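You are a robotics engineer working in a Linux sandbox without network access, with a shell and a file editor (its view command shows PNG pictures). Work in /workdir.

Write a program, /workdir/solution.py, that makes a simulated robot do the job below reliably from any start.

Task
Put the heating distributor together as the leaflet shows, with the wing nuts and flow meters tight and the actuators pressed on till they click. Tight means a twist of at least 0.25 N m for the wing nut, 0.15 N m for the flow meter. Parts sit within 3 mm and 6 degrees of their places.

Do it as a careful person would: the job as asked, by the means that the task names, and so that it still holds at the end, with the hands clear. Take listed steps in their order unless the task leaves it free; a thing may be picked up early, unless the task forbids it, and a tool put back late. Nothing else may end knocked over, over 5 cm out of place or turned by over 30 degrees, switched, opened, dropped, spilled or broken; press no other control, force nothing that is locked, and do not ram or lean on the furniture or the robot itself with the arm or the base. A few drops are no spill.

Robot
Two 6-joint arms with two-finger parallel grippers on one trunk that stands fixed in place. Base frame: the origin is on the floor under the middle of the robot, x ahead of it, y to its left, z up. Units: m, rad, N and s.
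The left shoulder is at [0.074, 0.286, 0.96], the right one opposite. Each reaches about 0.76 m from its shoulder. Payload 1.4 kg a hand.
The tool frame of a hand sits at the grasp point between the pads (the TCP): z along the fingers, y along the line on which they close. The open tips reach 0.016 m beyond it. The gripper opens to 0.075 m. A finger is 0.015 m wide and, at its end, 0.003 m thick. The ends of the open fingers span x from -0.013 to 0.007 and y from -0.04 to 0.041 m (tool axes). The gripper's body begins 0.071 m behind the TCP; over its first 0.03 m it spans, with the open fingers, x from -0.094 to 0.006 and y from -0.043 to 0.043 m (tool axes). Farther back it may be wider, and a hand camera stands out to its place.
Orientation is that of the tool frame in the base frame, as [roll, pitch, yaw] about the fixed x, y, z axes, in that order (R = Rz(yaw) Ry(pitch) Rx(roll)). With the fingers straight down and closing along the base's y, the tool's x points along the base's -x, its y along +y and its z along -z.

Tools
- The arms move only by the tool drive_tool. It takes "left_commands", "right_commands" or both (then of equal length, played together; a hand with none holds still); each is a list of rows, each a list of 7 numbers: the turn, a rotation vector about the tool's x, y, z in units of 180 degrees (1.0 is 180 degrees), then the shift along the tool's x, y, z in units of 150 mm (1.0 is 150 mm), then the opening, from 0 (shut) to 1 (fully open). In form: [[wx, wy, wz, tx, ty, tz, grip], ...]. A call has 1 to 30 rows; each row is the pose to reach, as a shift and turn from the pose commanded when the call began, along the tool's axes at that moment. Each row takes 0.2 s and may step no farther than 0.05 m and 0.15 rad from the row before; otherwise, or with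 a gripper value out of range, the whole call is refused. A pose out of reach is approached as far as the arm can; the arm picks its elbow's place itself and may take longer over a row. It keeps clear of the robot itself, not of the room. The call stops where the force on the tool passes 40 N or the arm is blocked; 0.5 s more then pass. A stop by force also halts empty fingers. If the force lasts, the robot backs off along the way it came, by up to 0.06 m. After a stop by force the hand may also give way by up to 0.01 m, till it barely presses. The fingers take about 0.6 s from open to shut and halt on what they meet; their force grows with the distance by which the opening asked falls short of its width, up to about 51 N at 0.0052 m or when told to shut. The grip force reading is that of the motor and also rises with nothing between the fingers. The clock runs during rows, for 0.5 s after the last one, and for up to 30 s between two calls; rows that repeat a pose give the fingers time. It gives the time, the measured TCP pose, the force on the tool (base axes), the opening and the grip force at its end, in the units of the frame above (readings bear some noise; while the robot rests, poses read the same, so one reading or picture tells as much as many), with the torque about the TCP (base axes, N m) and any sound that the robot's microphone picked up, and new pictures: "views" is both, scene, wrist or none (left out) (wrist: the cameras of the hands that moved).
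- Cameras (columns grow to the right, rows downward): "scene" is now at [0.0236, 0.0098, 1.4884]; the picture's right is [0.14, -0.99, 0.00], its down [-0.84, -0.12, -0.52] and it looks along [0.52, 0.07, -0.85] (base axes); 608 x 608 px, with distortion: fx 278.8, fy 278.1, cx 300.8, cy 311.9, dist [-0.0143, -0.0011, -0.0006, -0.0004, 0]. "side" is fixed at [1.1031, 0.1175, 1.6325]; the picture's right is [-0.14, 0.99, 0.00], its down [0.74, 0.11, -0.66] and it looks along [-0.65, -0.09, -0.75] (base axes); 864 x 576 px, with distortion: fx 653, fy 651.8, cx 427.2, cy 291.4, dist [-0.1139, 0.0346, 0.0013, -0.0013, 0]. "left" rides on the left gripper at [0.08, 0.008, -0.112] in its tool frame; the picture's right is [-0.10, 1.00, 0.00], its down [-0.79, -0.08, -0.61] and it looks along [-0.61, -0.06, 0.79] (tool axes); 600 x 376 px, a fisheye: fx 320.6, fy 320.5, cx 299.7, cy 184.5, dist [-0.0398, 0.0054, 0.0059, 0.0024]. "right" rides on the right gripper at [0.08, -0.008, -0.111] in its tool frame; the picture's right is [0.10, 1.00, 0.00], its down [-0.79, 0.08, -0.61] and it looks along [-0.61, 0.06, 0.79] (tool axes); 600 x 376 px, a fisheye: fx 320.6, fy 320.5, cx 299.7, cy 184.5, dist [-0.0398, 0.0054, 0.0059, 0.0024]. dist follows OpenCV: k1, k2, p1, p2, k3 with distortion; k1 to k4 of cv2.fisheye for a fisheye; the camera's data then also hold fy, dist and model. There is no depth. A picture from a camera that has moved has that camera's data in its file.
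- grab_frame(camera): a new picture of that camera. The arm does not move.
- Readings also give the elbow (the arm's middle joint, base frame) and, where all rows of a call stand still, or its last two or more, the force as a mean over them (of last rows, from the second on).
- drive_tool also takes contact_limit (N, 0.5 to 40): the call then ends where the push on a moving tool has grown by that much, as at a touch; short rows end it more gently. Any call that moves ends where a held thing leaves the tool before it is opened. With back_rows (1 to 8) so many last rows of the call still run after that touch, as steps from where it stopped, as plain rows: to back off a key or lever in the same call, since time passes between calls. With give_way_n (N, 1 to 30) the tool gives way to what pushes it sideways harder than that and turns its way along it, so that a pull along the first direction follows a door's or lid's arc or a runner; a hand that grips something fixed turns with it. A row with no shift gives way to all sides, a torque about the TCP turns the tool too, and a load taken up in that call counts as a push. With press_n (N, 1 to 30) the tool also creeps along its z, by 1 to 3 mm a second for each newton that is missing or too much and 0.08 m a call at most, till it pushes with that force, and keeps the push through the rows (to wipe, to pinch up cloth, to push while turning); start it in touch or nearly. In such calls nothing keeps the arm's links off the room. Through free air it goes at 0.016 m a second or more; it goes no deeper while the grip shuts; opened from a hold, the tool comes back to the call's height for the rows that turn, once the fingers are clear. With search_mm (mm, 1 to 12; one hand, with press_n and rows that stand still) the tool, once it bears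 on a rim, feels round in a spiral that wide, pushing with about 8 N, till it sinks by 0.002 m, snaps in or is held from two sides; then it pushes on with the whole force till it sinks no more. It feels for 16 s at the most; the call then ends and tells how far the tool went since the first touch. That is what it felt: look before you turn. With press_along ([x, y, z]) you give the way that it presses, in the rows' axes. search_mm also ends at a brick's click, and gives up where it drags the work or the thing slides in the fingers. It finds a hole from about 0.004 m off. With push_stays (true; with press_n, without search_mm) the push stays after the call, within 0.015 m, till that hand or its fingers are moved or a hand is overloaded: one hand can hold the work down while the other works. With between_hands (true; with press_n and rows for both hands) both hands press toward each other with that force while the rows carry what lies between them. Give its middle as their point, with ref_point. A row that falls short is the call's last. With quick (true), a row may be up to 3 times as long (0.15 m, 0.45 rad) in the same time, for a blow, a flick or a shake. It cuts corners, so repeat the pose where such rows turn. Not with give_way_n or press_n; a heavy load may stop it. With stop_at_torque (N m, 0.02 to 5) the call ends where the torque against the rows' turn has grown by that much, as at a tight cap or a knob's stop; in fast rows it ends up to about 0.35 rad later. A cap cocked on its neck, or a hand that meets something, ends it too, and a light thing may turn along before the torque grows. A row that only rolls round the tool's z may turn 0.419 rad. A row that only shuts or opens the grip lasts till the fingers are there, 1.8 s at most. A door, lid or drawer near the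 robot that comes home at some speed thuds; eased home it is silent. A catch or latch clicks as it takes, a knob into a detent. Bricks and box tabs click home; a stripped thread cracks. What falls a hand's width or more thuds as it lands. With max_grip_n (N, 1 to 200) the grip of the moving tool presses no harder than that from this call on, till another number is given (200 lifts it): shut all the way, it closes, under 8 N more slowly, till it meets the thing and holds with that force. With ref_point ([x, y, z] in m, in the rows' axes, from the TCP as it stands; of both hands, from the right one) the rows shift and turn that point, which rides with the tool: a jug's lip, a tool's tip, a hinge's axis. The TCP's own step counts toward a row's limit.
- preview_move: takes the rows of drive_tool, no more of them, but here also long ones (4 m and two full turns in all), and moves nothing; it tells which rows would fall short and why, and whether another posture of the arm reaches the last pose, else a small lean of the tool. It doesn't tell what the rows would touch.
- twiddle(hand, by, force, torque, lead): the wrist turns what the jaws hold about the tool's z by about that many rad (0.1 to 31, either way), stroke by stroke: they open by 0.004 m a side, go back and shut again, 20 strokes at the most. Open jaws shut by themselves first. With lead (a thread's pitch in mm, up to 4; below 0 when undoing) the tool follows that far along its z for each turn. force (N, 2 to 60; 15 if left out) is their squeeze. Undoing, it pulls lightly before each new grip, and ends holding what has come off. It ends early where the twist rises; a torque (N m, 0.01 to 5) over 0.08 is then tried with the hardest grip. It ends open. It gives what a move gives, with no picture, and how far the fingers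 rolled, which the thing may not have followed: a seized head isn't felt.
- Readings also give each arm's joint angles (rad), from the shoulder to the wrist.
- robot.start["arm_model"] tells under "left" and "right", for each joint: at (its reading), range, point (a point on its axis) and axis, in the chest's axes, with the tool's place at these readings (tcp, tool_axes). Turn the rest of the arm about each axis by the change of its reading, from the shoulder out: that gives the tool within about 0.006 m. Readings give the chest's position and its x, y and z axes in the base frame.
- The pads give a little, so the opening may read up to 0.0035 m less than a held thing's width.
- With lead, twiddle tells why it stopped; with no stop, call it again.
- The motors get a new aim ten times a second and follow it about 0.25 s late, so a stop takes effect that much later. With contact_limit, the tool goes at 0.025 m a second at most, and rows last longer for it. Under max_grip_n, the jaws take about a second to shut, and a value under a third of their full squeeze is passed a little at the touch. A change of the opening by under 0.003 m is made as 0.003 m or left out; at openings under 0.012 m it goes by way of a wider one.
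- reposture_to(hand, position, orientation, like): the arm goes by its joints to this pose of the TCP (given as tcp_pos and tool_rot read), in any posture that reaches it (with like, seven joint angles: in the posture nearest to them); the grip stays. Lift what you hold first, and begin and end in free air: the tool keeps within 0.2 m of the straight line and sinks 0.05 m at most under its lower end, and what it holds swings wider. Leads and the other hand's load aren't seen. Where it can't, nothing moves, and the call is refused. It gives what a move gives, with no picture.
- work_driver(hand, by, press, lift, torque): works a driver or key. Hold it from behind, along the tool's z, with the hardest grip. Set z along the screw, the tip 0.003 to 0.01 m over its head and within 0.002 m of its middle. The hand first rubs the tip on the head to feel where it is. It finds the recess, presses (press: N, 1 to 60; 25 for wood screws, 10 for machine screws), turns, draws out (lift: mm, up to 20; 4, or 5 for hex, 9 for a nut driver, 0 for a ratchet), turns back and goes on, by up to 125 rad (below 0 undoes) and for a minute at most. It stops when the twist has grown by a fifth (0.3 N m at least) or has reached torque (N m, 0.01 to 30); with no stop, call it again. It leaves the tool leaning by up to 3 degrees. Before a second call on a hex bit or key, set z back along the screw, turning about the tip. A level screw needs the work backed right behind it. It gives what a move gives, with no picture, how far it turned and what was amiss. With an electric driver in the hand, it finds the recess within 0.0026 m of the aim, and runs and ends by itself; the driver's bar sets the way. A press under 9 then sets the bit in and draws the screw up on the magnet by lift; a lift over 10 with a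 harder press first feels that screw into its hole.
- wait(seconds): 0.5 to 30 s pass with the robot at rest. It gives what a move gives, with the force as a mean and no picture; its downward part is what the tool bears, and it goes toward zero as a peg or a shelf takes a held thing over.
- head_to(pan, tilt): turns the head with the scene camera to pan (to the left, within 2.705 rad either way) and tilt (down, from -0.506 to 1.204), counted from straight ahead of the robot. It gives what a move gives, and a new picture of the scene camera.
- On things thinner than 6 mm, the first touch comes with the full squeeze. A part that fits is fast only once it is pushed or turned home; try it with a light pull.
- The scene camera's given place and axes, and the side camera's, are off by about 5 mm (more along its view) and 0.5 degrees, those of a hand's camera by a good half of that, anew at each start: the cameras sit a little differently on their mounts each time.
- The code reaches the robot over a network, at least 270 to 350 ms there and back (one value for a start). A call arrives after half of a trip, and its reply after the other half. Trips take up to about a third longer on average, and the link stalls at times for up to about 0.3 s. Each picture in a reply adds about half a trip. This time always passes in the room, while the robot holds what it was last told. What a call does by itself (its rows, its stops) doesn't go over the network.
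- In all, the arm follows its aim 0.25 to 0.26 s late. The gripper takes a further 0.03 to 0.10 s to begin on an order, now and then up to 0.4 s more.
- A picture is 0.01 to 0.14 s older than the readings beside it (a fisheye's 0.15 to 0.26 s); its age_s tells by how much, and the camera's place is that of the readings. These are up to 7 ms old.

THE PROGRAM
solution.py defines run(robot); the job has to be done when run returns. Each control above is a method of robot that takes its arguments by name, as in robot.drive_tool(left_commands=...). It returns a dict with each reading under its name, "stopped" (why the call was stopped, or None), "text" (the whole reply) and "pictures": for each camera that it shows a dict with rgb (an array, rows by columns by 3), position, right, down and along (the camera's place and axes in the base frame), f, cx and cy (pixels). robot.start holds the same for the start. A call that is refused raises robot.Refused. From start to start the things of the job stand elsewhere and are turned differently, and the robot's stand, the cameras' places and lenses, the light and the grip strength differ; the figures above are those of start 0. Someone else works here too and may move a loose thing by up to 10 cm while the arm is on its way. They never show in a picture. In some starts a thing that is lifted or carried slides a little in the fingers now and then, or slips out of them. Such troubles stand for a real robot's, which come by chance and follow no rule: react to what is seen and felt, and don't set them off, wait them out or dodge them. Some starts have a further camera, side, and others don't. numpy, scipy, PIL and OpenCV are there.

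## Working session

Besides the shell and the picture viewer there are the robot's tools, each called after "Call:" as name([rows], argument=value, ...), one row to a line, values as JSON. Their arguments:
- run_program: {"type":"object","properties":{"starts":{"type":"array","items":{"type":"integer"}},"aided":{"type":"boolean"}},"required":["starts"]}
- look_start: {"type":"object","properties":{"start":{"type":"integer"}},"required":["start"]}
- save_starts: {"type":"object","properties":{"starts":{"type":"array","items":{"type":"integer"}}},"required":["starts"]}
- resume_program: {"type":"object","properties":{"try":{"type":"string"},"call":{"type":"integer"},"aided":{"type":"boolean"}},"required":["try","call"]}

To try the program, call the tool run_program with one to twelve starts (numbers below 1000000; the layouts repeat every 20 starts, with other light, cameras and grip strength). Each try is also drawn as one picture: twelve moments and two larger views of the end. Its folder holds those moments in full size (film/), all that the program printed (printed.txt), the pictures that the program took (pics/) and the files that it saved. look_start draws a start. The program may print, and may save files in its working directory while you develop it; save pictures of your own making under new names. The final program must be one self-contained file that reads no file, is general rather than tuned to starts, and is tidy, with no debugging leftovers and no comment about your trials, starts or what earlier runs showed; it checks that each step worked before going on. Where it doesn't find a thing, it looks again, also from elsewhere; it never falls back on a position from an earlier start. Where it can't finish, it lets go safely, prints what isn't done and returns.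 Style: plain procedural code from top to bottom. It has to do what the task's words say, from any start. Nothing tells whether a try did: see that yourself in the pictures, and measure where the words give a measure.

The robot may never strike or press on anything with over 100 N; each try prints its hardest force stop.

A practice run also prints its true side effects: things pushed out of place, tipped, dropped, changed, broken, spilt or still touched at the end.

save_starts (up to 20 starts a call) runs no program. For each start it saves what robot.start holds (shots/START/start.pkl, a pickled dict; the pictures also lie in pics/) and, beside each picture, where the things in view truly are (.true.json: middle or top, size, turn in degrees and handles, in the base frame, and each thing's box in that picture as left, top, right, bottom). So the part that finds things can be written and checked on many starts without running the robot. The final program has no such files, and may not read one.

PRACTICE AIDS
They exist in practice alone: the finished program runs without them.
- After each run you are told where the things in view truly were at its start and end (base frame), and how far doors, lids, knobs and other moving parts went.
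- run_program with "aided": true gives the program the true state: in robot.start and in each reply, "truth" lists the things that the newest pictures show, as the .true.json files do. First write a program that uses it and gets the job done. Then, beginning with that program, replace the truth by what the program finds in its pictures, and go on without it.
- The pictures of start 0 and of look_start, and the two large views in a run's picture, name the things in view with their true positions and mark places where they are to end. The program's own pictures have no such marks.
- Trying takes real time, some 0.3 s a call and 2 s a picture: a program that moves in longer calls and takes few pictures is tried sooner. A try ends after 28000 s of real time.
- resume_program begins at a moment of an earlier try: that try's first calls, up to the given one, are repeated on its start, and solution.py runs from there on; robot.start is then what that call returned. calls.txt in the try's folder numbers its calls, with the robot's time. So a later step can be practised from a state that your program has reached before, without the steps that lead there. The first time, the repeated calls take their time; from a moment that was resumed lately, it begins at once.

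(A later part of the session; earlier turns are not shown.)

```bash
cd /workdir && cat src/p9_job.py
```

```text
# ---------------------------------------------------------------- the job

def loose(*kinds):
    """The parts of some kinds that are not yet on the stand, the nearest first."""
    return sorted((thing for thing in things_of(*kinds) if thing.place is None), key=lambda thing: remoteness(middle(thing)))


def open_seats(kind):
    """The poses that a part may have in a seat not yet taken; on a bar, in the seat that is next."""
    fits = FITTINGS[kind]
    taken = [thing.place[:2, 3] for thing in things_of(kind) if thing.place is not None]
    seats = [seat for seat in fits.seats if all(np.linalg.norm(other - seat[:2]) > 0.02 for other in taken)]
    return [pose(seat, spin(2, 2 * np.pi * k / fits.turns)) for seat in (seats[:1] if fits.base in BARS else seats)
            for k in range(fits.turns)]


def goals_for(kind):
    """The poses in which a part may arrive in a seat; a strap also goes over its stud with one edge raised."""
    rolls = [pose(0.0135 * Z, spin(1, roll)) @ pose(-0.0135 * Z) for roll in ((0, 0.11, -0.11, 0.22, -0.22) if kind == 'strap' else (0,))]
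    return [base_of(kind).pose @ lifted(seat, FITTINGS[kind].rest) @ roll for seat in open_seats(kind) for roll in rolls]


def make_sure_of(thing):
    """Look again at a thing that may have moved; of a strap that may have turned over, tell which way up it lies."""
    def unsure():
        return thing.kind == 'strap' and (thing.tumbled or posture_of(thing.kind, thing.pose))

    if (thing.seen == 1 or thing.kind in BARS and posture_of(thing.kind, thing.pose)) and not inspect(thing):
        if unsure() and tell_posture(thing):
            return
        find_again(thing)
    if unsure() and not tell_posture(thing):
        thing.seen, S.blanks = 1.0, S.blanks + [middle(thing)] * 2
        raise Setback('what was taken for the strap is something else')


def move_aside(thing, shunned):
    """Lay a loose thing down well away from some points. Returns whether there was a way to do so."""
    make_sure_of(thing)
    plan = plan_carry(thing, [], shunned)
    if plan:
        say('aside', thing.kind, plan.hand, plan.grasp.rough, plan.goal[:3, 3])
        pick(plan, thing)
        lay(plan.hand, plan.goal, plan.rest)
        make_sure_of(thing)
    return plan is not None


def gap_between(thing, other, rise=0.0):
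    """The room between another thing and one that is lifted straight up by `rise`."""
    points = np.vstack([apply(lifted(thing.pose, up), load_points(thing.kind)) for up in np.arange(0, rise + 0.01, 0.02)])
    return spare(other.shape, apply(inverse(other.pose), points), np.zeros(len(points)), 0.15)


def free_up(thing):
    """Make a thing that cannot be taken easier to get at: move a neighbour away, or drag it."""
    far = remoteness(middle(thing)) > 0.6
    if far and drag(thing):
        return
    for other in sorted(loose('strap', *SMALL), key=lambda other: gap_between(thing, other)):
        if other not in [thing] + thing.evicted and gap_between(thing, other) < 0.09:
            if move_aside(other, apply(thing.pose, load_points(thing.kind))):
                thing.evicted.append(other)
                return
    if far or not drag(thing):
        raise Setback('there is no way to take the ' + thing.kind)


def hemmed_in(thing, coming):
    """Whether the parts that are to come onto the stand would make a loose thing hard to take."""
    real, S.things = S.things, things_of(*FIXTURES) + coming + [thing]
    where, distance = settled(thing.kind, thing.pose), min(gap_between(thing, other, 0.08) for other in coming)
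    ways = sum(grasp.cost < 2 and reach_cost(hand, where @ grasp.tool) < 1 and room_for(hand, grasp, thing, where, grasp.width + 0.018) > 0.004
               for hand in HANDS for grasp in grasps(thing.kind, posture_of(thing.kind, where)))
    S.things = real
    return distance < 0.012 or distance < 0.13 and ways < 2


def clear_the_way():
    """Move away the small parts that the bars would put out of the hands' reach."""
    stand, real, S.things = things_of('stand')[0], S.things, []
    coming = [add_thing(kind, stand.pose @ pose(seat)) for kind in BARS + ('strap',) for seat in FITTINGS[kind].seats]
    coming += [add_thing('meter', coming[0].pose @ pose(seat)) for seat in FITTINGS['meter'].seats]
    S.things, shunned = real, np.vstack([apply(other.pose, load_points(other.kind)) for other in coming])
    for thing in loose('strap', *SMALL):
        for _ in range(8):
            make_sure_of(thing)
            if not hemmed_in(thing, coming) or move_aside(thing, shunned) or not drag(thing):
                break


def fetch(kind, goals):
    """Take up a part of a kind, so that it can be brought to one of the goals. Gives the plan, or None if there is no way."""
    queue = loose(kind)
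    for _ in range(8):
        for thing in queue:
            make_sure_of(thing)
            plan = plan_carry(thing, goals)
            if plan:
                break
        else:
            return None
        say('plan', kind, plan.hand, plan.steps, 'rough' * plan.grasp.rough, round(plan.grasp.width, 3), mm(plan.grasp.tool[:3, 3]).round(), deg([np.arcsin(plan.grasp.tool[2, 1]), np.arccos(min(1, plan.goal[2, 2]))]) if kind == 'strap' else '', tilts(thing.pose @ plan.turn @ plan.grasp.tool), '->', tilts(plan.goal @ plan.grasp.tool), plan.goal[:3, 3], round(float(plan.cost), 1))
        pick(plan, thing)
        if plan.steps == 1:
            return plan
        lay(plan.hand, plan.goal, plan.rest)
        queue.sort(key=lambda other: other is not thing)
    raise Setback('the %s does not come to hand' % kind)


def pull_length(hand, tool, hook, thing):
    """How far a thing can be drawn in by a strap that is hooked behind it, held by a hand at a pose."""
    points = np.vstack([apply(hook, load_points('strap')), apply(thing.pose, load_points(thing.kind))])
    points, left_out = points[points[:, 2] > TABLE + 0.005], [thing] + [arm.load for arm in S.arm.values()]
    for length in np.arange(0, 0.11, 0.01):
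        back = pose(-length * hook[:3, 1])
        q = solve_joints(hand, back @ tool, 0.05)
        if q is None or arm_gap(hand, q, 0.022, left_out) < 0 or gap(apply(back, points), 0.003, left_out, floor=0) < 0:
            break
    return length - 0.01


def hooks(thing):
    """Poses of a strap with its lip at +y behind a thing, from which the thing can be drawn well in."""
    hand, found = nearer_hand(middle(thing)), []
    points = apply(thing.pose, load_points(thing.kind))
    for swing in np.arange(-0.9, 0.91, 0.15):
        turn = spin(2, bearing(hand, middle(thing)) + swing - np.pi / 2)
        centre = middle(thing) + turn[:, 1] * (((points - middle(thing)) @ turn[:, 1]).max() + 0.012 - 0.074)
        hook = pose(np.r_[centre[:2], points[:, 2].max() - 0.011], turn)
        tools = [hook @ tip_pose(np.array([0, -0.04, 0.004]), pointing(np.pi / 2, tilt)) for tilt in (0.6, 0.7, 0.8, 0.87)]
        found.append((max(pull_length(hand, tool, hook, thing) for tool in tools) * np.cos(swing), hook))
    return [hook for gain, hook in found if gain > max(0.03, 0.75 * max(gain for gain, _ in found))]


def rake(thing):
    """Draw a thing nearer with the lip of a loose strap. Returns whether there was a way to do so."""
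    goals, about = hooks(thing), pose(rotation=spin(2, np.pi))
    plan = goals and fetch('strap', goals + [goal @ about for goal in goals])
    if not plan:
        return False
    hand, arm = plan.hand, S.arm[plan.hand]
    facing = about if plan.goal[:3, 1] @ (middle(thing) - BASE[hand]) < 0 else np.eye(4)
    offset = pose(-middle(thing)) @ plan.goal
    travel(hand, solve_many(hand, lifted(plan.goal, 0.035) @ inverse(arm.hold)))
    view = look(hand)
    locate_load(view)
    track(view, thing)
    snap(view, 'rake')
    hook = pose(middle(thing)) @ offset
    settle(hand, lifted(hook, 0.022) @ inverse(arm.hold), apply(arm.hold @ facing, 0.074 * Y), Z, 0.002)
    shift(hand, lifted(hook, 0.002) @ inverse(arm.hold), 0.004, free=False)
    lower(hand, 0.005, (1,))
    pull = -(hook @ facing)[:3, 1] * pull_length(hand, hook @ inverse(arm.hold), hook @ facing, thing)
    say('rake', thing.kind, mm(pull), err(hook, tool_pose(hand) @ arm.hold))
    snap(look(hand), 'rake')
    shift(hand, pose(pull) @ tool_pose(hand), 0.004, free=False)
    snap(look(hand), 'rake')
    thing.pose, thing.seen = pose(0.85 * pull) @ thing.pose, 1.0
    shift(hand, lifted(pose(-0.1 * pull) @ tool_pose(hand), 0.04), 0.006)
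    say('raked', near(thing))
    put_aside(hand)
    return True


def rake_in():
    """While there is a loose strap, draw in the small parts that lie too far off to be taken well."""
    for thing in loose(*SMALL):
        for _ in range(3):
            make_sure_of(thing)
            if remoteness(middle(thing)) < 0.69 or not rake(thing):
                break


def put_on(kind):
    """Bring one more part of a kind into a seat."""
    for _ in range(6):
        plan = fetch(kind, goals_for(kind))
        if plan:
            break
        free_up(loose(kind)[0])
    else:
        raise Setback('there is no way to take the ' + kind)
    hand, seat = plan.hand, lifted(inverse(base_of(kind).pose) @ plan.goal, -FITTINGS[kind].rest)
    thing, S.snapped = S.arm[hand].load, False
    rest = lifted(min(open_seats(kind), key=lambda level: sum(apart(level, seat))), FITTINGS[kind].rest)
    try:
        enter(hand, seat)
        set_down(hand, seat)
    except Setback:
        if S.arm[hand].load or np.linalg.norm((middle(thing) - centre_of(thing.shape, base_of(kind).pose @ seat))[:2]) > 0.012:
            raise
        recover()
    thing.place, thing.pose = rest, base_of(kind).pose @ rest
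    if kind != 'nut':
        check_place(hand, thing)


def recover():
    """After a setback: put down what is still held, let go of anything else, and take the hands back."""
    for hand in HANDS:
        if S.arm[hand].load:
            put_aside(hand)
            continue
        if S.arm[hand].width < 0.003:
            set_jaws(hand, opening(hand) + 0.02)
        if travel_gap(hand, joints(hand)) < 0.012:
            withdraw(hand)


def persevere(step, attempts):
    """Carry out a step, starting it afresh after each setback, refused call or failed computation."""
    for attempt in range(attempts):
        try:
            if attempt:
                recover()
            return step()
        except Exception as trouble:
            say('SETBACK', trouble, '' if isinstance(trouble, Setback) else 'EXC ' + traceback.format_exc()[-900:])
            last = trouble
    raise Setback(str(last))


def fit_one(kind):
    """Put a part on and make it fast, going on from where an earlier attempt got to."""
    if all(thing.done or thing.place is None for thing in things_of(kind)):
        put_on(kind)
    thing = next(thing for thing in things_of(kind) if thing.place is not None and not thing.done)
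    if kind in THREADS:
        screw(thing)
    elif kind == 'actuator':
        press(thing)
    thing.done = True
    say('DONE', kind, near(thing))
    checkpoint('%s%d' % (kind.split()[0], sum(thing.done for thing in things_of(kind))))


def run(robot):
    begin(robot)
    try:
        persevere(get_bearings, 4)
        checkpoint('cal')
        for kind, fits in FITTINGS.items():
            for step in {'red bar': (rake_in, clear_the_way), 'strap': (rake_in,)}.get(kind, ()):
                persevere(step, 6)
            fits.seats = persevere(lambda: order_seats(kind), 1) if fits.base in BARS else fits.seats
            while sum(thing.done for thing in things_of(kind)) < len(fits.seats):
                persevere(lambda: fit_one(kind), 12)
    except Setback as trouble:
        print('Stopped:', trouble)
    try:
        persevere(lambda: [recover(), park('left'), park('right')], 3)
    except Setback as trouble:
        print('The hands are not parked:', trouble)
    for kind, fits in FITTINGS.items():
        missing = len(fits.seats) - sum(thing.done for thing in things_of(kind))
        if missing:
            print('Not done: %d of %d %s parts' % (missing, len(fits.seats), kind))
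```

```bash
cd /workdir && cat src/p6_carry.py
```

```text
# ---------------------------------------------------------------- planning grasps

TIPS = np.array([[0.0059, 0, 0.016], [-0.0075, 0, 0.0145]])
# For each small part, lying and standing: how far up its axis it is held, how deep the fingertips go, and its width.
HOLDS = {'nut': ((0.0145, 0.0075, 0.041), (0.0055, 0.004, 0.016)), 'meter': ((0.026, 0.009, 0.026), (0.025, 0.007, 0.026)),
         'actuator': ((0.033, 0.01, 0.04), (0.033, 0.012, 0.04))}
# Points by which a part may be pinched just to move it, the best first.
PINCHES = {'nut': [0.011 * Z], 'meter': [0.03 * Z, 0.046 * Z, 0.057 * Z, 0.006 * Z], 'actuator': [0.026 * Z, 0.04 * Z, 0.009 * Z],
           'strap': [0.012 * Z + y * Y for y in (0, 0.035, -0.035, 0.065, -0.065)]}
AZIMUTHS = np.arange(12) * np.pi / 6
ROLLING_ROOM = 0.026


def tip_pose(point, rotation):
    """Tool pose with the fingertips' lowest corner at a point."""
    return pose(point - rotation @ min(TIPS, key=lambda tip: (rotation @ tip)[2]), rotation)


def pad_pose(contact, rotation, depth):
    """Tool pose with a point well inside the pads, and the fingertips `depth` below it."""
    down = -rotation[2]
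    spots = [np.array([x, 0, ((TIPS @ down).max() - depth - x * down[0]) / down[2]]) for x in np.arange(0.003, -0.009, -0.001)]
    spot = max(spots, key=lambda p: min(0.006, 0.0062 - p[0], 0.0153 + 0.11 * p[0] - p[2], 0.81 * p[0] - 0.585 * p[2] + 0.0146))
    return pose(contact - rotation @ spot, rotation)


def new_grasp(tool, width, cost, rough=False, fits=True):
    """A way to hold a thing: the tool in its frame, and its width. `fits`: whether it will do for fitting the thing."""
    return SimpleNamespace(tool=tool, width=width, cost=cost, rough=rough, fits=fits and not rough,
                           corners=apply(tool, hand_corners(round(width + 0.011, 3))))


@functools.lru_cache(None)
def grasps(kind, posture):
    """The grasps that suit a kind in a posture."""
    frame, found = postures(kind)[posture], []
    for tilt, turn in itertools.product(np.radians(np.arange(-55, 61, 5)), (0, np.pi)):
        if kind in BARS and posture:
            tools = [pose(rotation=frame.T) @ tip_pose(np.array([x, 0, -0.004]), pointing(turn, tilt))
                     for x in np.arange(-0.033, -0.016, 0.001)]
            found.append(max((new_grasp(tool, 0.034, abs(tilt), fits=False) for tool in tools), key=lambda grasp: leeway(kind, grasp)))
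        elif kind in BARS:
            found.append(new_grasp(tip_pose(np.array([-0.012, 0, -0.01]), pointing(turn, tilt)), 0.034, abs(tilt)))
            for skew in (0, 0.25, -0.25, 0.5, -0.5):
                point = Z * 0.0185 + 0.003 * np.sign(tilt + 0.1) * spin(2, turn + np.pi / 2 + skew)[:, 0]
                tool = tip_pose(point, pointing(turn + np.pi / 2 + skew, tilt))
                found.append(new_grasp(tool, 0.027, 4 + 2 * abs(tilt) + 8 * abs(skew)))
        elif kind == 'strap' and posture:
            for end in (-0.0745, 0.0745):
                contact, depth, width = (((0, end, -0.009), 0.005, 0.022), ((0.0075, end, 0.002), 0.009, 0.015))[posture - 1]
                tool = pose(rotation=frame.T) @ pad_pose(np.array(contact), pointing(turn + np.pi / 2, tilt), depth)
                found.append(new_grasp(tool, width, 0, fits=False))
        elif kind == 'strap':
            for along, lean in itertools.product((-0.045, 0, 0.045), (0, 0.12, -0.12, 0.24, -0.24, 0.36, -0.36)):
                rotation = pointing(turn + np.pi / 2, tilt)
                tool = tip_pose(np.array([0, along + 0.008 * rotation[1, 2], -0.0095 + 0.007 * abs(lean)]), rotation)
                cost = 0.5 * abs(tilt) + 30 * abs(along) + 8 * abs(lean) + 180 * abs(lean) ** 3
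                found.append(new_grasp(pose(0.0135 * Z, spin(1, lean)) @ tool, 0.022, cost))
        else:
            along, depth, width = HOLDS[kind][posture == 1]
            contact = frame[:, 2] * along
            depth = min(depth, contact[2] - (SHAPES[kind].triangles @ frame[2]).min() - 0.0005)
            tool = pose(rotation=frame.T) @ pad_pose(contact, pointing(turn, tilt), depth)
            found.append(new_grasp(tool, width, 0, fits=kind != 'nut' or posture == 1))
    return [grasp for grasp in found if leeway(kind, grasp) > 0]


def leeway(kind, grasp):
    """The room between the open hand and the very thing that it is about to take."""
    points, room = hand_points(grasp.width + 0.011)
    return spare(SHAPES[kind], apply(grasp.tool, points), room) + 0.0015


def span(kind, relative):
    """The least and greatest y of what a thing at a pose in the tool frame has between the fingers."""
    points = apply(relative, load_points(kind))
    between = points[(points[:, 0] < 0.01) & (points[:, 0] > 0.7 * points[:, 2] - 0.023) & (points[:, 2] < 0.02), 1]
    return between.min(initial=0), between.max(initial=0)


def pinches(hand, thing, where):
    """Rough grasps of a thing as it lies, askew or by one end: good enough to bring it within easier reach.

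    A wing nut is only pinched about square: by its wings, or by the faces of its hub above them.
    """
    kind, lying, options, found = thing.kind, abs(where[2, 2]) < 0.7, [], []
    angles = np.radians(list(itertools.product(np.arange(0, 360, 5), (0, 7, -7, 14, -14), np.arange(-60, 41, 2))))
    angles = angles[(np.abs(np.sin(2 * angles[:, 0])) < 0.6) | (kind != 'nut')]
    axis, skew = heading(where[:3, 1 if kind == 'strap' else 2 if lying else 0]), np.abs(np.sin(angles[:, :1]))
    tools = np.tile(np.eye(4), (len(angles), 1, 1))
    tools[:, :3, :3] = Rotation.from_euler('ZXY', angles + [axis, 0, 0]).as_matrix() @ pointing(0)
    awkward = 4 + 3 * np.abs(np.sin(2 * angles[:, 0])) + 2 * skew[:, 0] + 8 * np.abs(angles[:, 1])
    for point, (grip, shallow) in itertools.product(PINCHES[kind], (((-0.001, 0, 0.009), 0), ((0.002, 0, 0.0125), 2))):
        contact = np.where((skew > 0.9) & (kind == 'nut' and lying), apply(where, 0.0046 * Z) + 0.008 * Z, apply(where, point))
        tools[:, :3, 3] = contact - tools[:, :3, :3] @ grip
        costs = awkward + shallow + 80 * np.linalg.norm(point - PINCHES[kind][0])
        order = costs + reach_cost(hand, tools, 0.04)
        above = (tools[:, 2, :3] @ hand_corners(0.03).T).min(1) + tools[:, 2, 3] > TABLE - 0.002
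        options += [(order[k], costs[k], tools[k].copy()) for k in np.nonzero(np.isfinite(order) & above)[0]]
    for _, cost, tool in sorted((options[k] for k in S.random.permutation(len(options))[:3000]), key=lambda option: option[0]):
        low, high = span(kind, inverse(tool) @ where)
        grasp = new_grasp(inverse(where) @ tool @ pose(Y * (low + high) / 2), high - low, cost, rough=True)
        if grasp.width < 0.066 and np.isfinite(reach_cost(hand, where @ grasp.tool, 0.04)) and leeway(kind, grasp) > 0:
            found.append((min(0.003, room_for(hand, grasp, thing, where, grasp.width + 0.011)), grasp))
        if sum(room == 0.003 for room, _ in found) == 12:
            break
    return [grasp for room, grasp in sorted(found, key=lambda pair: -pair[0])[:12] if room >= 0]


def reach_cost(hand, tools, least=0.08):
    """The cost of having a hand at tool poses and just above them: high near the joints' limits and where it failed."""
    margin = np.minimum(slack(hand, solve_many(hand, tools)), slack(hand, solve_many(hand, lifted(tools, 0.035))))
    cost = np.where(margin > least, np.maximum(0, 0.4 - margin) / 0.3, np.inf)
    for tool in S.arm[hand].failures:
        close = np.linalg.norm(tools[..., :3, 3] - tool[:3, 3], axis=-1) < 0.07
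        cost = cost + 3 * (close & ((tools[..., :3, :3] * tool[:3, :3]).sum((-1, -2)) > 2.96))
    return cost


def room_for(hand, grasp, thing, where, width):
    """Spare room for the arm that takes or leaves a thing at a pose. A rough pinch may use up some of the margin."""
    tool, least = where @ grasp.tool, 1.0
    for stage in (tool, backed(tool, 0.02), backed(tool, 0.04), lifted(tool, 0.018), lifted(tool, 0.035)):
        q = solve_many(hand, stage)
        points, room = arm_points(hand, q, min(width, 0.075))
        if slack(hand, q) < 0.03 or (points[:, 2] - room).min() < TABLE - 0.002:
            return -1.0
        least = min(least, gap(points, room - 0.003 * grasp.rough, [thing], 0.008, 0))
        if least < 0:
            break
    return least


def stopovers(thing, goal, shunned):
    """Poses in which a thing may be left for a new grasp.

    Each comes with its cost, its pose once it is let go, and a key that is the same for all that end up alike.
    """
    kind, posture, stops = thing.kind, posture_of(thing.kind, thing.pose), []
    lying = posture if kind == 'nut' and posture != 1 else 0
    for number, (spot, cost) in enumerate(free_spots(thing, shunned)):
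        cost += np.linalg.norm(spot - middle(thing)) + np.linalg.norm(spot - goal)
        for azimuth in AZIMUTHS:
            flat = laid(kind, spot, azimuth, lying)
            stops.append((flat, cost + (kind == 'nut'), flat, (number, azimuth, 0)))
            for pitch in {'nut': (0, 0.25, 0.5), 'meter': (0,), 'actuator': (0,)}.get(kind, ()):
                tipped = set_on(thing.shape, spin(2, azimuth) @ spin(0, pitch), spot, TABLE)
                stops.append((tipped, cost + 2 * pitch + (kind == 'meter'), laid(kind, spot, azimuth, 1),
                              (number, azimuth * (kind == 'nut'), 1)))
            if kind == 'strap' and posture:
                unchanged = laid(kind, spot, azimuth, posture)
                stops.append((unchanged, cost, unchanged, (number, azimuth, 1)))
                for pitch in (0.7, 0.85, 1.0, 1.15):
                    leaning = flat @ pose(-0.077 * Y, spin(0, pitch)) @ pose(0.077 * Y)
                    stops.append((leaning, cost + 6 * pitch, flat, (number, azimuth, 0)))
    return stops + cradles() if kind in BARS else stops


def cradles():
    """Stopovers on the rest, where a bar that is set down on a lower edge rolls upright."""
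    stops = []
    for side, turn in itertools.product((-0.044, 0.044), (0, np.pi)):
        upright = things_of('rest')[0].pose @ pose((0, side, 0.051), spin(2, turn))
        for roll in (0, 0.25, -0.25, 0.35, -0.35, 0.45, -0.45, 0.55, -0.55):
            edge = np.array([0, -0.0145 * np.sign(roll), -0.017])
            stops.append((upright @ pose(edge, spin(0, roll)) @ pose(-edge), 1 + 6 * roll ** 2, upright, ('rest', side, turn)))
    return stops


def plan_carry(thing, goals, shunned=None):
    """The first step of the cheapest way to bring a thing to one of the goals, laying it down between grasps.

    Without goals, any place on the table will do that is far from the shunned points.
    """
    kind, where = thing.kind, settled(thing.kind, thing.pose)
    posture = posture_of(kind, where)
    turns = AZIMUTHS if kind in SMALL[1:] and posture else [0, 0.25, -0.25] if kind == 'strap' and not posture else [0]
    starts = [turned_about(where, centre_of(thing.shape, where), turn) for turn in turns]
    families = {posture, 1, 0 if kind != 'nut' or posture == 1 else 1} if kind in SMALL else {0, posture}
    ways = [(hand, grasp) for hand in HANDS for family in families for grasp in grasps(kind, family)]
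    plan = cheapest_way(thing, starts, goals, [], ways) if goals else None
    if plan is None or plan.cost > 9.5:
        stops = stopovers(thing, (goals + [where])[0][:3, 3], shunned)
        plan = cheapest_way(thing, starts, goals, stops, ways)
        if (plan is None or plan.cost > 24) and kind in PINCHES:
            ways += [(hand, grasp) for hand in HANDS for grasp in pinches(hand, thing, where)]
            plan = cheapest_way(thing, starts, goals, stops, ways)
    return plan


def way_costs(thing, poses, ends, hand, grasp):
    """What it costs to take or leave a thing with a grasp in each of the poses, obstacles aside."""
    cost, tools = np.full(len(poses), np.inf), poses @ grasp.tool
    usable = (poses[:, 2, :3] @ grasp.corners.T).min(1) + poses[:, 2, 3] > TABLE - 0.002
    usable[ends] &= grasp.fits
    if grasp.fits and thing.kind in BARS:
        usable &= poses[:, 2, 2] > 0.975
    if grasp.rough:
        usable &= poses[:, 2, :3] @ poses[0, 2, :3] > 0.99
        usable[1:ends.stop] = False
    cost[usable] = 2 + grasp.cost / 2 + reach_cost(hand, tools[usable], 0.04 if grasp.rough else 0.08)
    tilt, glance = np.arccos(np.clip(-tools[ends, 2, :3] @ np.array([Z, (-0.61, 0, 0.79)]).T, -1, 1)).T
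    cost[ends] += 20 * np.maximum(0, tilt - 0.9) + 6 * np.maximum(0, glance - 1.0)
    return cost


def cheapest_steps(cost, first, toll, group, restful, last, count):
    """The cheapest chain of up to `count` carries as (way, pose) pairs, the first pair first, and its cost.

    `cost` is by way and pose; `first`, `toll` and `last` are what it costs to begin at, stop at and end at each pose.
    A thing left at a pose may be taken up again at the restful poses of the same group.
    """
    total, origin, steps, poses = first, np.arange(len(first)), [], np.arange(len(first))
    for _ in range(count):
        source = (total + cost).argmin(1)
        taken = total[source] + cost[range(len(cost)), source]
        live = np.append(np.nonzero(np.isfinite(taken))[0], 0)
        way = live[(taken[live, None] + cost[live]).argmin(0)]
        total = taken[way] + cost[way, poses] + toll
        steps.append((total + last, source, way, origin))
        order, best = np.argsort(-total), np.zeros(group.max() + 1, int)
        best[group[order]] = order
        origin = best[group]
        total = np.where(restful, total[origin], np.inf).astype(np.float32)
    number = int(np.argmin([step[0].min() for step in steps]))
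    at, used = steps[number][0].argmin(), []
    for _, source, way, origin in steps[number::-1]:
        used = [(way[at], source[way[at]]), (way[at], at)] + used
        at = origin[source[way[at]]]
    return used, steps[number][0].min()


def cheapest_way(thing, starts, goals, stops, ways):
    """Search over ways to hold a thing and poses to leave it in; room is checked where the best chain so far needs it."""
    poses, ends = np.array(starts + goals + [stop[0] for stop in stops]), slice(len(starts), len(starts) + len(goals))
    keys, opening_at, free = {}, {}, {}
    group = np.array([keys.setdefault(key, len(keys)) for key in list(range(ends.stop)) + [stop[3] for stop in stops]])
    toll = np.r_[np.zeros(ends.stop), [stop[1] for stop in stops]]
    restful = np.array([False] * ends.stop + [np.abs(stop[0] - stop[2]).max() < 1e-6 for stop in stops])
    first, last = np.full((2, len(poses)), np.inf, np.float32)
    first[:ends.start] = [6 * apart(starts[0], start)[1] * (thing.kind == 'strap') for start in starts]
    last[ends if goals else slice(ends.stop, None)] = [250 * (1 - goal[2, 2]) for goal in goals] or 0
    cost = np.array([way_costs(thing, poses, ends, *way) for way in ways], np.float32)
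    for _ in range(400):
        used, total = cheapest_steps(cost, first, toll, group, restful, last, 4 if goals and stops else 1)
        if not np.isfinite(total):
            break
        if all(pair in opening_at for pair in used):
            (k, start), (_, end) = used[:2]
            return SimpleNamespace(hand=ways[k][0], grasp=ways[k][1], turn=inverse(starts[0]) @ starts[start], goal=poses[end],
                                   width=opening_at[k, start], rest=stops[end - ends.stop][2] if end >= ends.stop else None,
                                   steps=len(used) // 2, cost=total)
        for at in {at for _, at in used if at >= ends.stop} - set(free):
            free[at] = lies_free(thing, poses[at])
            cost[:, at] += 0 if free[at] else np.inf
        for k, at in {(k, at) for way, at in used for k in range(max(0, way - 4), min(len(ways), way + 5))} - set(opening_at):
            (hand, grasp), room = ways[k], -1
            held = grasp.width + (0.008 * first[at] if at < ends.start else 0)
            extras = ((0.008, 0),) if ends.start <= at < ends.stop else ((0.018, 0), (0.011, 2))
            for extra, penalty in ((ROLLING_ROOM, 0),) if thing.kind in BARS and at >= ends.stop and not restful[at] else extras:
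                if room < 0.002 and np.isfinite(cost[k, at]):
                    room, opening_at[k, at] = room_for(hand, grasp, thing, poses[at], held + extra), min(0.075, held + extra)
                    added = np.inf if room < 0 else penalty + 5 * (1 - room / 0.008) ** 2
            if (k, at) in opening_at:
                cost[k, at] += added
                cost[k, ends.stop:] += 0.05 * min(added, 1) * (at >= ends.stop)
    return None
```

```bash
cd /workdir && cat src/p7_skills.py
```

```text
# ---------------------------------------------------------------- picking and placing

def fitting(base, seats, entry, rest, turns, play, pushes, grip):
    """How a kind is fitted: on what, where, how far above its seat it enters and first comes to rest, into how many
    equal turns its symmetry is split, how far off it still goes in, with what pushes, and how hard it is held."""
    return SimpleNamespace(**locals())


FITTINGS = {'red bar': fitting('stand', [(0, 0.055, 0.067)], 0.02, 0, 1, 0.0025, (2, 5, 8), 200),
            'blue bar': fitting('stand', [(0, -0.055, 0.067)], 0.02, 0, 1, 0.0025, (2, 5, 8), 200),
            'strap': fitting('stand', [(x, 0, 0.0735) for x in (-0.105, 0.105)], 0.0205, 0, 2, 0.0013, (0.5, 2.5), 200),
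            'nut': fitting('stand', [(x, 0, 0.0895) for x in (-0.105, 0.105)], 0.0165, 0.008, 24, 0.0011, (1, 3), 200),
            'meter': fitting('red bar', [(x, 0, 0.018) for x in (0, -0.05, 0.05)], 0.01, 0.005, 24, 0.0011, (1, 3), 40),
            'actuator': fitting('blue bar', [(x, 0, 0.017) for x in (0, -0.05, 0.05)], 0.011, 0.001, 24, 0.0011, (1.5, 4), 40)}


def base_of(kind):
    return things_of(FITTINGS[kind].base)[0]


def put_in_place(kinds):
    for kind in kinds:
        for thing in things_of(kind):
            if thing.place is not None:
                thing.pose = base_of(kind).pose @ thing.place


def locate_stand(view, kind):
    """Refit the stand together with the bars that lie in it, and then the bar that carries a kind."""
    stand = things_of('stand')[0]
    members = [(stand, np.eye(4))] + [(bar, bar.place) for bar in things_of(*BARS) if bar.place is not None]
    sightings = [(view, thing.shape, relative, scene_around(view, thing, S.arm[view.camera].load)) for thing, relative in members]
    found = fit(sightings, levelled(stand.pose), (0.006, 0.006, 0.004, 0.015, 0.015, 0.03))
    say('stand', round(found.share, 2), found.hits, err(stand.pose, found.pose), mm(np.sqrt(np.diag(found.spread))))
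    if found.share < 0.4:
        guess = match_at(view, gains(view, *[thing for thing, _ in members]), 'stand', middle(stand), 0.1)[1]
        moved = fit(sightings, guess, (0.01, 0.01, 0.004, 0.015, 0.015, 0.06), (16, 12, 8, 5, 3, 2, 2))
        found = moved if moved.share > 0.55 and moved.hits > 1.5 * found.hits + 40 else found
    stand.pose = found.pose
    put_in_place(FITTINGS)
    if base_of(kind) is not stand:
        bar = base_of(kind)
        bar.pose = fit_thing(view, bar, (0.001, 0.0007, 0.0005, 0.002, 0.002, 0.003), (4, 3, 2, 2)).pose
        say('bar', err(stand.pose @ bar.place, bar.pose))
        put_in_place([kind])


def locate_load(view):
    """Refit what the hand holds: close to how it was taken, unless the picture shows that it has slid."""
    arm = S.arm[view.camera]
    thing = arm.load
    others, across = scene_around(view, thing), view.tool[:3, 1]
    doubt = np.array([0.001, 0.0005, 0.001, 0.008, 0.008 if thing.kind in SMALL else 0.03, 0.008])
    found = fit([(view, thing.shape, arm.taken, others)], view.tool, doubt, (8, 5, 3, 2, 2))
    level = unit(np.cross(across, Z))
    pads = pose(apply(view.tool, 0.008 * Z), np.array([level, across, np.cross(level, across)]).T)
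    between = inverse(pads) @ view.tool @ arm.taken
    slid = fit([(view, thing.shape, between, others)], pads, doubt * [0.5 if thing.kind == 'nut' else 4, 1.5, 4, 2, 10, 2],
               (20, 16, 12, 8, 5, 3, 2, 2))
    say('load', round(found.share, 2), found.hits, err(np.eye(4), inverse(view.tool) @ found.pose), 'slid', round(slid.share, 2), slid.hits, err(pads, slid.pose))
    if slid.share > max(0.45, found.share + 0.15) and slid.hits > found.hits:
        thing.pose = slid.pose @ between
        arm.taken = inverse(view.tool) @ thing.pose
    else:
        thing.pose = found.pose @ arm.taken
    arm.hold = inverse(view.tool) @ centred(view, thing.kind, thing.pose)
    if apart(view.tool @ arm.hold, thing.pose)[0] > 0.003:
        arm.taken = arm.taken @ inverse(thing.pose) @ view.tool @ arm.hold


def approach(hand, thing, relative, width, stages):
    """Bring the hand to a pose in a loose thing's frame, looking before each stage: (distance left, tolerance).

    A thing that was found again just where a close picture had failed to show it is taken to be there.
    """
    known = thing.pose = settled(thing.kind, thing.pose)
    travel(hand, solve_many(hand, backed(known @ relative, 0.04)), width=width)
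    for distance, within in stages:
        view, thing.pose = look(hand), known
        there = track(view, thing)
        snap(view, 'locate')
        if not there and np.linalg.norm(middle(thing) - thing.doubted) > 0.008:
            thing.seen, thing.doubted = 1.0, middle(thing)
            raise failure(hand, 'the %s is not where it was' % thing.kind)
        if np.any(apart(known @ relative, thing.pose @ relative) > np.array([0.012, 0.2])):
            thing.seen = 0.1 if posture_of(thing.kind, thing.pose) != posture_of(thing.kind, known) else 1.0
            raise Setback('the %s does not lie as expected' % thing.kind)
        goal = thing.pose @ relative
        settle(hand, backed(goal, distance), 0.01 * Z, goal[:3, 2], within, (0.002 + distance / 5, 0.04))


def pick(plan, thing):
    """Take a thing and lift it. A lying nut is held gently, and by its wing tips only with the fingers on the table."""
    hand, grasp, arm = plan.hand, plan.grasp, S.arm[plan.hand]
    by_tips = thing.kind == 'nut' and grasp.width > 0.03
    approach(hand, thing, plan.turn @ grasp.tool, plan.width, [(0.018, 0.002), (0, 0.001), (0, 0.0006)][:3 if by_tips else 2])
    if by_tips:
        lower(hand, 0.004, (1,))
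    say('at grasp', err(np.eye(4), inverse(thing.pose @ plan.turn @ grasp.tool) @ tool_pose(hand)))
    arm.hold = inverse(tool_pose(hand)) @ thing.pose @ plan.turn
    arm.squeeze = 7 if thing.kind == 'nut' and not grasp.fits else FITTINGS[thing.kind].grip
    set_jaws(hand, 0, arm.squeeze)
    say('closed', opening(hand), S.reply[hand + '_grasp_force'], force(hand))
    if opening(hand) < 0.003 or not grasp.rough and abs(opening(hand) - grasp.width) > 0.004:
        set_jaws(hand, plan.width)
        thing.seen = 1.0
        S.blanks.append(middle(thing))
        raise failure(hand, 'the fingers missed the ' + thing.kind)
    arm.hold = arm.taken = pose((0, -(arm.hold @ grasp.tool)[1, 3], 0)) @ arm.hold
    arm.load, arm.weight, arm.gripped = thing, BAR_WEIGHT * (thing.kind in BARS), opening(hand)
    shift(hand, lifted(tool_pose(hand), 0.035), 0.006)
    if grasp.fits:
        view = look(hand)
        locate_load(view)
        snap(view, 'held')
        arm.taken = arm.hold


def nod(hand, rise, push=0.0):
    """Raise or lower the hand by the shoulder alone, so that the other joints stay as they are."""
    q, shoulder = joints(hand), np.eye(6)[1]
    turn = rise / jacobian(hand, q, forward(hand, q)[:3, 3])[2, 1]
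    follow(hand, [q + shoulder * turn * k / 4 for k in range(1, 5)], free=False, push=push * shoulder)


def lower(hand, depth, pushes):
    """Nod down by `depth`, leaning on what is in the way with one push after another. Returns whether it got there."""
    goal = tool_pose(hand)[2, 3] - depth
    for push in pushes:
        nod(hand, goal - tool_pose(hand)[2, 3], push)
        say('  lower', push, mm(tool_pose(hand)[2, 3] - goal), S.reply[hand + '_ft_force'])
        if tool_pose(hand)[2, 3] < goal + 0.002:
            return True
    return False


def withdraw(hand):
    """Take the hand a little way back, or else up."""
    for goal in (backed(tool_pose(hand), 0.035), lifted(tool_pose(hand), 0.035)):
        path = straight(hand, tool_pose(hand), goal, 0.008)
        if path and follow(hand, path):
            return


def release(hand, extra=0.011):
    arm = S.arm[hand]
    thing, arm.weight = arm.load, 0
    thing.pose = tool_pose(hand) @ arm.hold
    set_jaws(hand, 0, arm.squeeze)
    set_jaws(hand, opening(hand) + extra)
    arm.load = None
    withdraw(hand)


def lay(hand, where, rest):
    """Leave the load on the table at a pose, from which it settles to another."""
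    arm = S.arm[hand]
    thing, tool = arm.load, where @ inverse(arm.hold)
    travel(hand, solve_many(hand, lifted(tool, 0.03)))
    shift(hand, lifted(tool, 0.003), 0.005, free=False)
    lower(hand, tool_pose(hand)[2, 3] - tool[2, 3] + 0.005, (2, 5) if thing.kind in BARS else (1,))
    release(hand, ROLLING_ROOM if thing.kind in BARS and apart(where, rest)[1] > 0.1 else 0.011)
    thing.pose, thing.seen, thing.tumbled = rest, 1.0, thing.tumbled or apart(where, rest)[1] > 0.1
    say('laid', near(thing))


def put_aside(hand):
    """Leave the load on a free place of the table, or else on whatever is below it."""
    arm = S.arm[hand]
    thing, grasp = arm.load, new_grasp(inverse(arm.hold), opening(hand), 0)
    stops, thing.tumbled = stopovers(thing, tool_pose(hand)[:3, 3], None), True
    costs = way_costs(thing, np.array([stop[0] for stop in stops]), slice(0, 0), hand, grasp)
    costs += [stop[1] + 12 * max(0.42, radius(hand, stop[0][:3, 3])) for stop in stops]
    for k in np.argsort(costs)[:min(300, np.isfinite(costs).sum())]:
        if lies_free(thing, stops[k][0]) and room_for(hand, grasp, thing, stops[k][0], grasp.width + 0.011) >= 0:
            return lay(hand, stops[k][0], stops[k][2])
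    for _ in range(10):
        if not lower(hand, 0.02, (2,)):
            break
    release(hand)
    lose(thing, thing.pose)


def nudges(thing, where):
    """Ways to move a thing with a fingertip, on top of it or behind it: (cost, start, stroke, push, the thing's shift)."""
    points, found = apply(where, load_points(thing.kind)), []
    top, raised = points[points[:, 2] > points[:, 2].max() - 0.001].mean(0), points[points[:, 2] > points[:, 2].min() + 0.005]
    for way in np.array([spin(2, angle)[:, 0] for angle in np.arange(24) * np.pi / 12]):
        rolling = np.linalg.norm(np.cross(way, where[:3, 2])) if thing.kind in SMALL[1:] else 0
        behind = np.r_[top[:2], points[:, 2].min() + 0.005] - way * (((top - points) @ way).max() + 0.014)
        for start, length, push in ((top - 0.003 * way, 0.06 - 0.045 * rolling ** 2, 3), (behind, 0.06, 0), (behind, 0.035, 0)):
            rooms = [gap(raised + way * length * k / 4, 0, [thing], 0.04, 0) for k in range(5)]
            if min(rooms) > min(0.004, rooms[0] - 0.001) and on_map(S.table, top + way * length) > 0.04 + 0.05 * rolling:
                nearer = [max(0.5, remoteness(point)) for point in (top, top + way * length)]
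                cost = 100 * (nearer[1] - nearer[0] + rooms[0] - rooms[-1]) + (6 * rolling if push else 1)
                found.append((cost, start, way * (length + 0.012 * (not push)), push, way * length))
    return found


def drag(thing):
    """Bring a thing that cannot be taken nearer or into the open with the shut fingertips. Returns whether it could."""
    where, options = settled(thing.kind, thing.pose), []
    attitudes = np.radians(list(itertools.product(range(-120, 121, 15), range(0, 73, 6), (0, 45, -45, 90, -90, 105, -105))))
    for hand in HANDS if thing.kind not in BARS else ():
        rotations = np.array([pointing(bearing(hand, middle(thing)) + swing, tilt, roll) for swing, tilt, roll in attitudes])
        lowest = [-0.001, 0, 0.015] - np.clip(4 * rotations[:, 2], -1, 1) * [0.0065, 0.003, 0]
        hands = np.array([pose(-rotation @ corner, rotation) for rotation, corner in zip(rotations, lowest)])
        awkward = 0.5 * np.abs(attitudes[:, 0]) + attitudes[:, 1] + np.abs(np.cos(attitudes[:, 2]))
        for cost, start, stroke, push, moved in nudges(thing, where):
            tools = pose(start) @ hands
            costs = cost + awkward + 2 * np.maximum(reach_cost(hand, tools, 0.03), reach_cost(hand, pose(stroke) @ tools, 0.03))
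            options += [(costs[k], hand, tools[k], stroke, push, moved) for k in np.argsort(costs)[:200] if np.isfinite(costs[k])]
    for _, hand, tool, stroke, push, moved in sorted(options, key=lambda option: option[0]):
        stages = [(pose(stroke * k / 4) @ tool, [thing] * bool(k or push)) for k in range(5)] + [(backed(tool, 0.025), [])]
        if all(arm_gap(hand, solve_many(hand, stage), 0, left_out) > 0.001 for stage, left_out in stages):
            say('drag', thing.kind, hand, tilts(tool), push, mm(stroke))
            relative = inverse(where) @ lifted(tool, 0.007 * bool(push))
            approach(hand, thing, relative, 0, [(0.01, 0.002), (0, 0.0015)])
            tool, thing.seen = lifted(thing.pose @ relative, -0.007 * bool(push)), 1.0
            path = straight(hand, tool, pose(stroke) @ tool, 0.004)
            if path is None:
                raise failure(hand, 'the %s is out of reach' % thing.kind)
            follow(hand, [solve_many(hand, tool)] * 4, free=False, push=push)
            follow(hand, path, free=False, push=push, pushing=True)
            nod(hand, 0.03)
            thing.pose = pose(moved) @ thing.pose
            S.arm[hand].failures.append(tool)
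            say('dragged', near(thing))
            return True
    return False


# ---------------------------------------------------------------- bringing a part into its seat

def height_over(hand, where):
    """How far the load is above a pose on its base."""
    arm = S.arm[hand]
    return (tool_pose(hand) @ arm.hold)[2, 3] - (base_of(arm.load.kind).pose @ where)[2, 3]


def likeness(first, second):
    """How alike the load looks in two pictures of the hand that holds it; far below 1 if it has turned in the fingers."""
    arm = S.arm[second.camera]
    spots = pixels(second, apply(second.tool @ arm.hold, skin(arm.load.shape, 0.002) * [0.9, 0.7, 0.9])).T[::-1]
    shades = [ndimage.map_coordinates(view.linear.mean(-1), spots, order=1, mode='nearest') for view in (first, second)]
    return np.corrcoef(np.log(np.array(shades) + 0.01))[0, 1]


def side_play(hand):
    """How far the hand gets when it is eased up and moved gently from side to side."""
    tool, reached = lifted(tool_pose(hand), 0.002), []
    for side in (0.006, -0.006, 0):
        shift(hand, tool @ pose(Y * side), 0.004, free=False)
        reached.append(tool_pose(hand)[:3, 3])
    say('side play', mm((reached[0] - reached[1]) @ tool[:3, 1]), mm(reached[2] - tool[:3, 3]))
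    return (reached[0] - reached[1]) @ tool[:3, 1]


def hover(hand, entry, looks):
    """Hold the load just over a pose on its base, on the arc that the shoulder takes.

    Gives where that arc arrives on the pose's level, in the base's frame.
    """
    arm, kind = S.arm[hand], S.arm[hand].load.kind
    tip = Z * 0.012 * (kind == 'strap')
    for _ in range(looks):
        view = arm.view = look(hand)
        locate_stand(view, kind)
        locate_load(view)
        snap(view, 'hover')
        point, target = apply(arm.hold, tip), apply(base_of(kind).pose @ entry, tip)
        way = unit(jacobian(hand, joints(hand), target)[:3, 1])
        goal = pose(0.005 * way / way[2]) @ base_of(kind).pose @ entry @ inverse(arm.hold)
        before = apply(tool_pose(hand), point)
        say('hover', err(tool_pose(hand) @ arm.hold, goal @ arm.hold), near(arm.load))
        settle(hand, goal, point, way, FITTINGS[kind].play / 2, (0.003, 0.035))
        if np.linalg.norm(apply(tool_pose(hand), point) - before) < 0.003:
            break
    now = apply(tool_pose(hand), point)
    return apply(inverse(base_of(kind).pose), now + way * (target[2] - now[2]) / way[2])


def enter(hand, seat):
    """Bring the load over its seat and feel it in, trying the likeliest spot that is left each time.

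    Pictures tell least along the line of sight; the height at which the load meets a stud shows the error on that line.
    """
    arm, kind = S.arm[hand], S.arm[hand].load.kind
    fits = FITTINGS[kind]
    entry = lifted(seat, fits.entry)
    travel(hand, solve_many(hand, lifted(base_of(kind).pose @ entry, 0.018) @ inverse(arm.hold)))
    if kind == 'meter':
        hover(hand, pose(0.008 * Y) @ entry, 2)
        lower(hand, height_over(hand, entry) + 0.008, fits.pushes)
        say('rim at', mm(height_over(hand, entry)), near(arm.load))
        entry = lifted(entry, np.clip(height_over(hand, entry), -0.006, 0.006))
        nod(hand, 0.006)
    spots = np.stack(np.meshgrid(*[np.arange(-0.0075, 0.0076, 0.0003)] * 2, [0]), -1)[:, :, 0]
    ahead = unit(np.cross(tool_pose(hand)[:3, 1], Z))
    along, across = np.moveaxis(spots @ base_of(kind).pose[:3, :3].T @ np.array([ahead, np.cross(Z, ahead)]).T, -1, 0)

    def odds(centre, length, width):
        return np.exp(-0.5 * (((along - centre) / length) ** 2 + (across / width) ** 2))

    chance = odds(0, 0.0015, 0.0009) + 0.15 * odds(0, 0.004, 0.001) + 0.04 * odds(0, 0.003, 0.003)
    for attempt in range(6 if kind in BARS else 18):
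        aim = spots.reshape(-1, 3)[ndimage.gaussian_filter(chance, fits.play / 0.0005, mode='constant').argmax()]
        earlier, landing = arm.view, hover(hand, pose(aim) @ entry, 2 if attempt else 4) - entry[:3, 3]
        say('likeness', attempt and round(likeness(earlier, arm.view), 2))
        if attempt and kind == 'nut' and likeness(earlier, arm.view) < 0.5:
            break
        inside = lower(hand, height_over(hand, entry) + min(0.008, fits.entry - fits.rest - 0.0005), fits.pushes)
        say('PECK', kind, attempt, mm(aim[:2]), mm(landing[:2]), inside, mm(height_over(hand, entry)), where_truly(hand, seat))
        height, sight = height_over(hand, entry), (tool_pose(hand) @ arm.hold)[:3, 3] - arm.view.pose[:3, 3]
        if height < -0.0035 and side_play(hand) < 0.007 if kind == 'nut' else inside:
            return
        if not attempt and kind in ('nut', 'strap'):
            chance += odds(np.clip(height * (sight @ ahead) / sight[2], -0.006, 0.006), 0.0015, 0.0009)
        chance *= 1 - 0.85 * np.exp(-(np.linalg.norm((spots - landing)[..., :2], axis=-1) / fits.play) ** 4)
        nod(hand, 0.005 + 0.01 * inside - height_over(hand, entry))
        if inside or abs(opening(hand) - arm.gripped) > 0.003:
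            break
    raise failure(hand, 'the %s does not go into its seat' % kind)


def set_down(hand, seat):
    """Take the load, which has entered its seat, all the way down and let go."""
    fits = FITTINGS[S.arm[hand].load.kind]
    rest = lifted(seat, fits.rest)
    if fits.entry - fits.rest > 0.012:
        shift(hand, lifted(tool_pose(hand), -height_over(hand, rest) - 0.002), 0.004, free=False)
    if not fits.rest or height_over(hand, rest) > 0.003:
        lower(hand, height_over(hand, rest) + 0.002, fits.pushes[:2])
    release(hand)


def check_place(hand, thing):
    """Make sure by pictures that a thing sits where it was put; if not, it counts as loose again."""
    for roll in (None, 0, 1.5, -1.5):
        view = look(hand) if roll is None else look_at(middle(thing), roll, 0.24)
        if view:
            place, thing.place = thing.place, None
            locate_stand(view, thing.kind)
            thing.place, thing.pose = place, base_of(thing.kind).pose @ place
            found = confirm(view, gains(view, thing), thing, thing.pose)
            off = to_vector(inverse(thing.pose) @ found.pose)
            snap(view, 'placed')
            say('PLACED', thing.kind, '%.2f %.2f %d' % (found.share, found.score, found.hits), mm(off[:3]), deg(off[3:]), near(thing))
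            limit = [0.004] * 3 + [0.15, 0.15, 4] if thing.kind in SMALL else [0.0022, 0.003, 0.003, 0.04, 0.06, 0.08]
            if found.share > 0.4 and found.hits > 20 and (np.abs(off) < limit).all():
                thing.place = place @ pose(off[:3] * [1, 0.5, 0] * (thing.kind in BARS))
                return
    thing.place, thing.pose, thing.seen = None, found.pose, 1.0 if found.rating < 1 else 0.2
    raise Setback('the %s does not sit right' % thing.kind)
```

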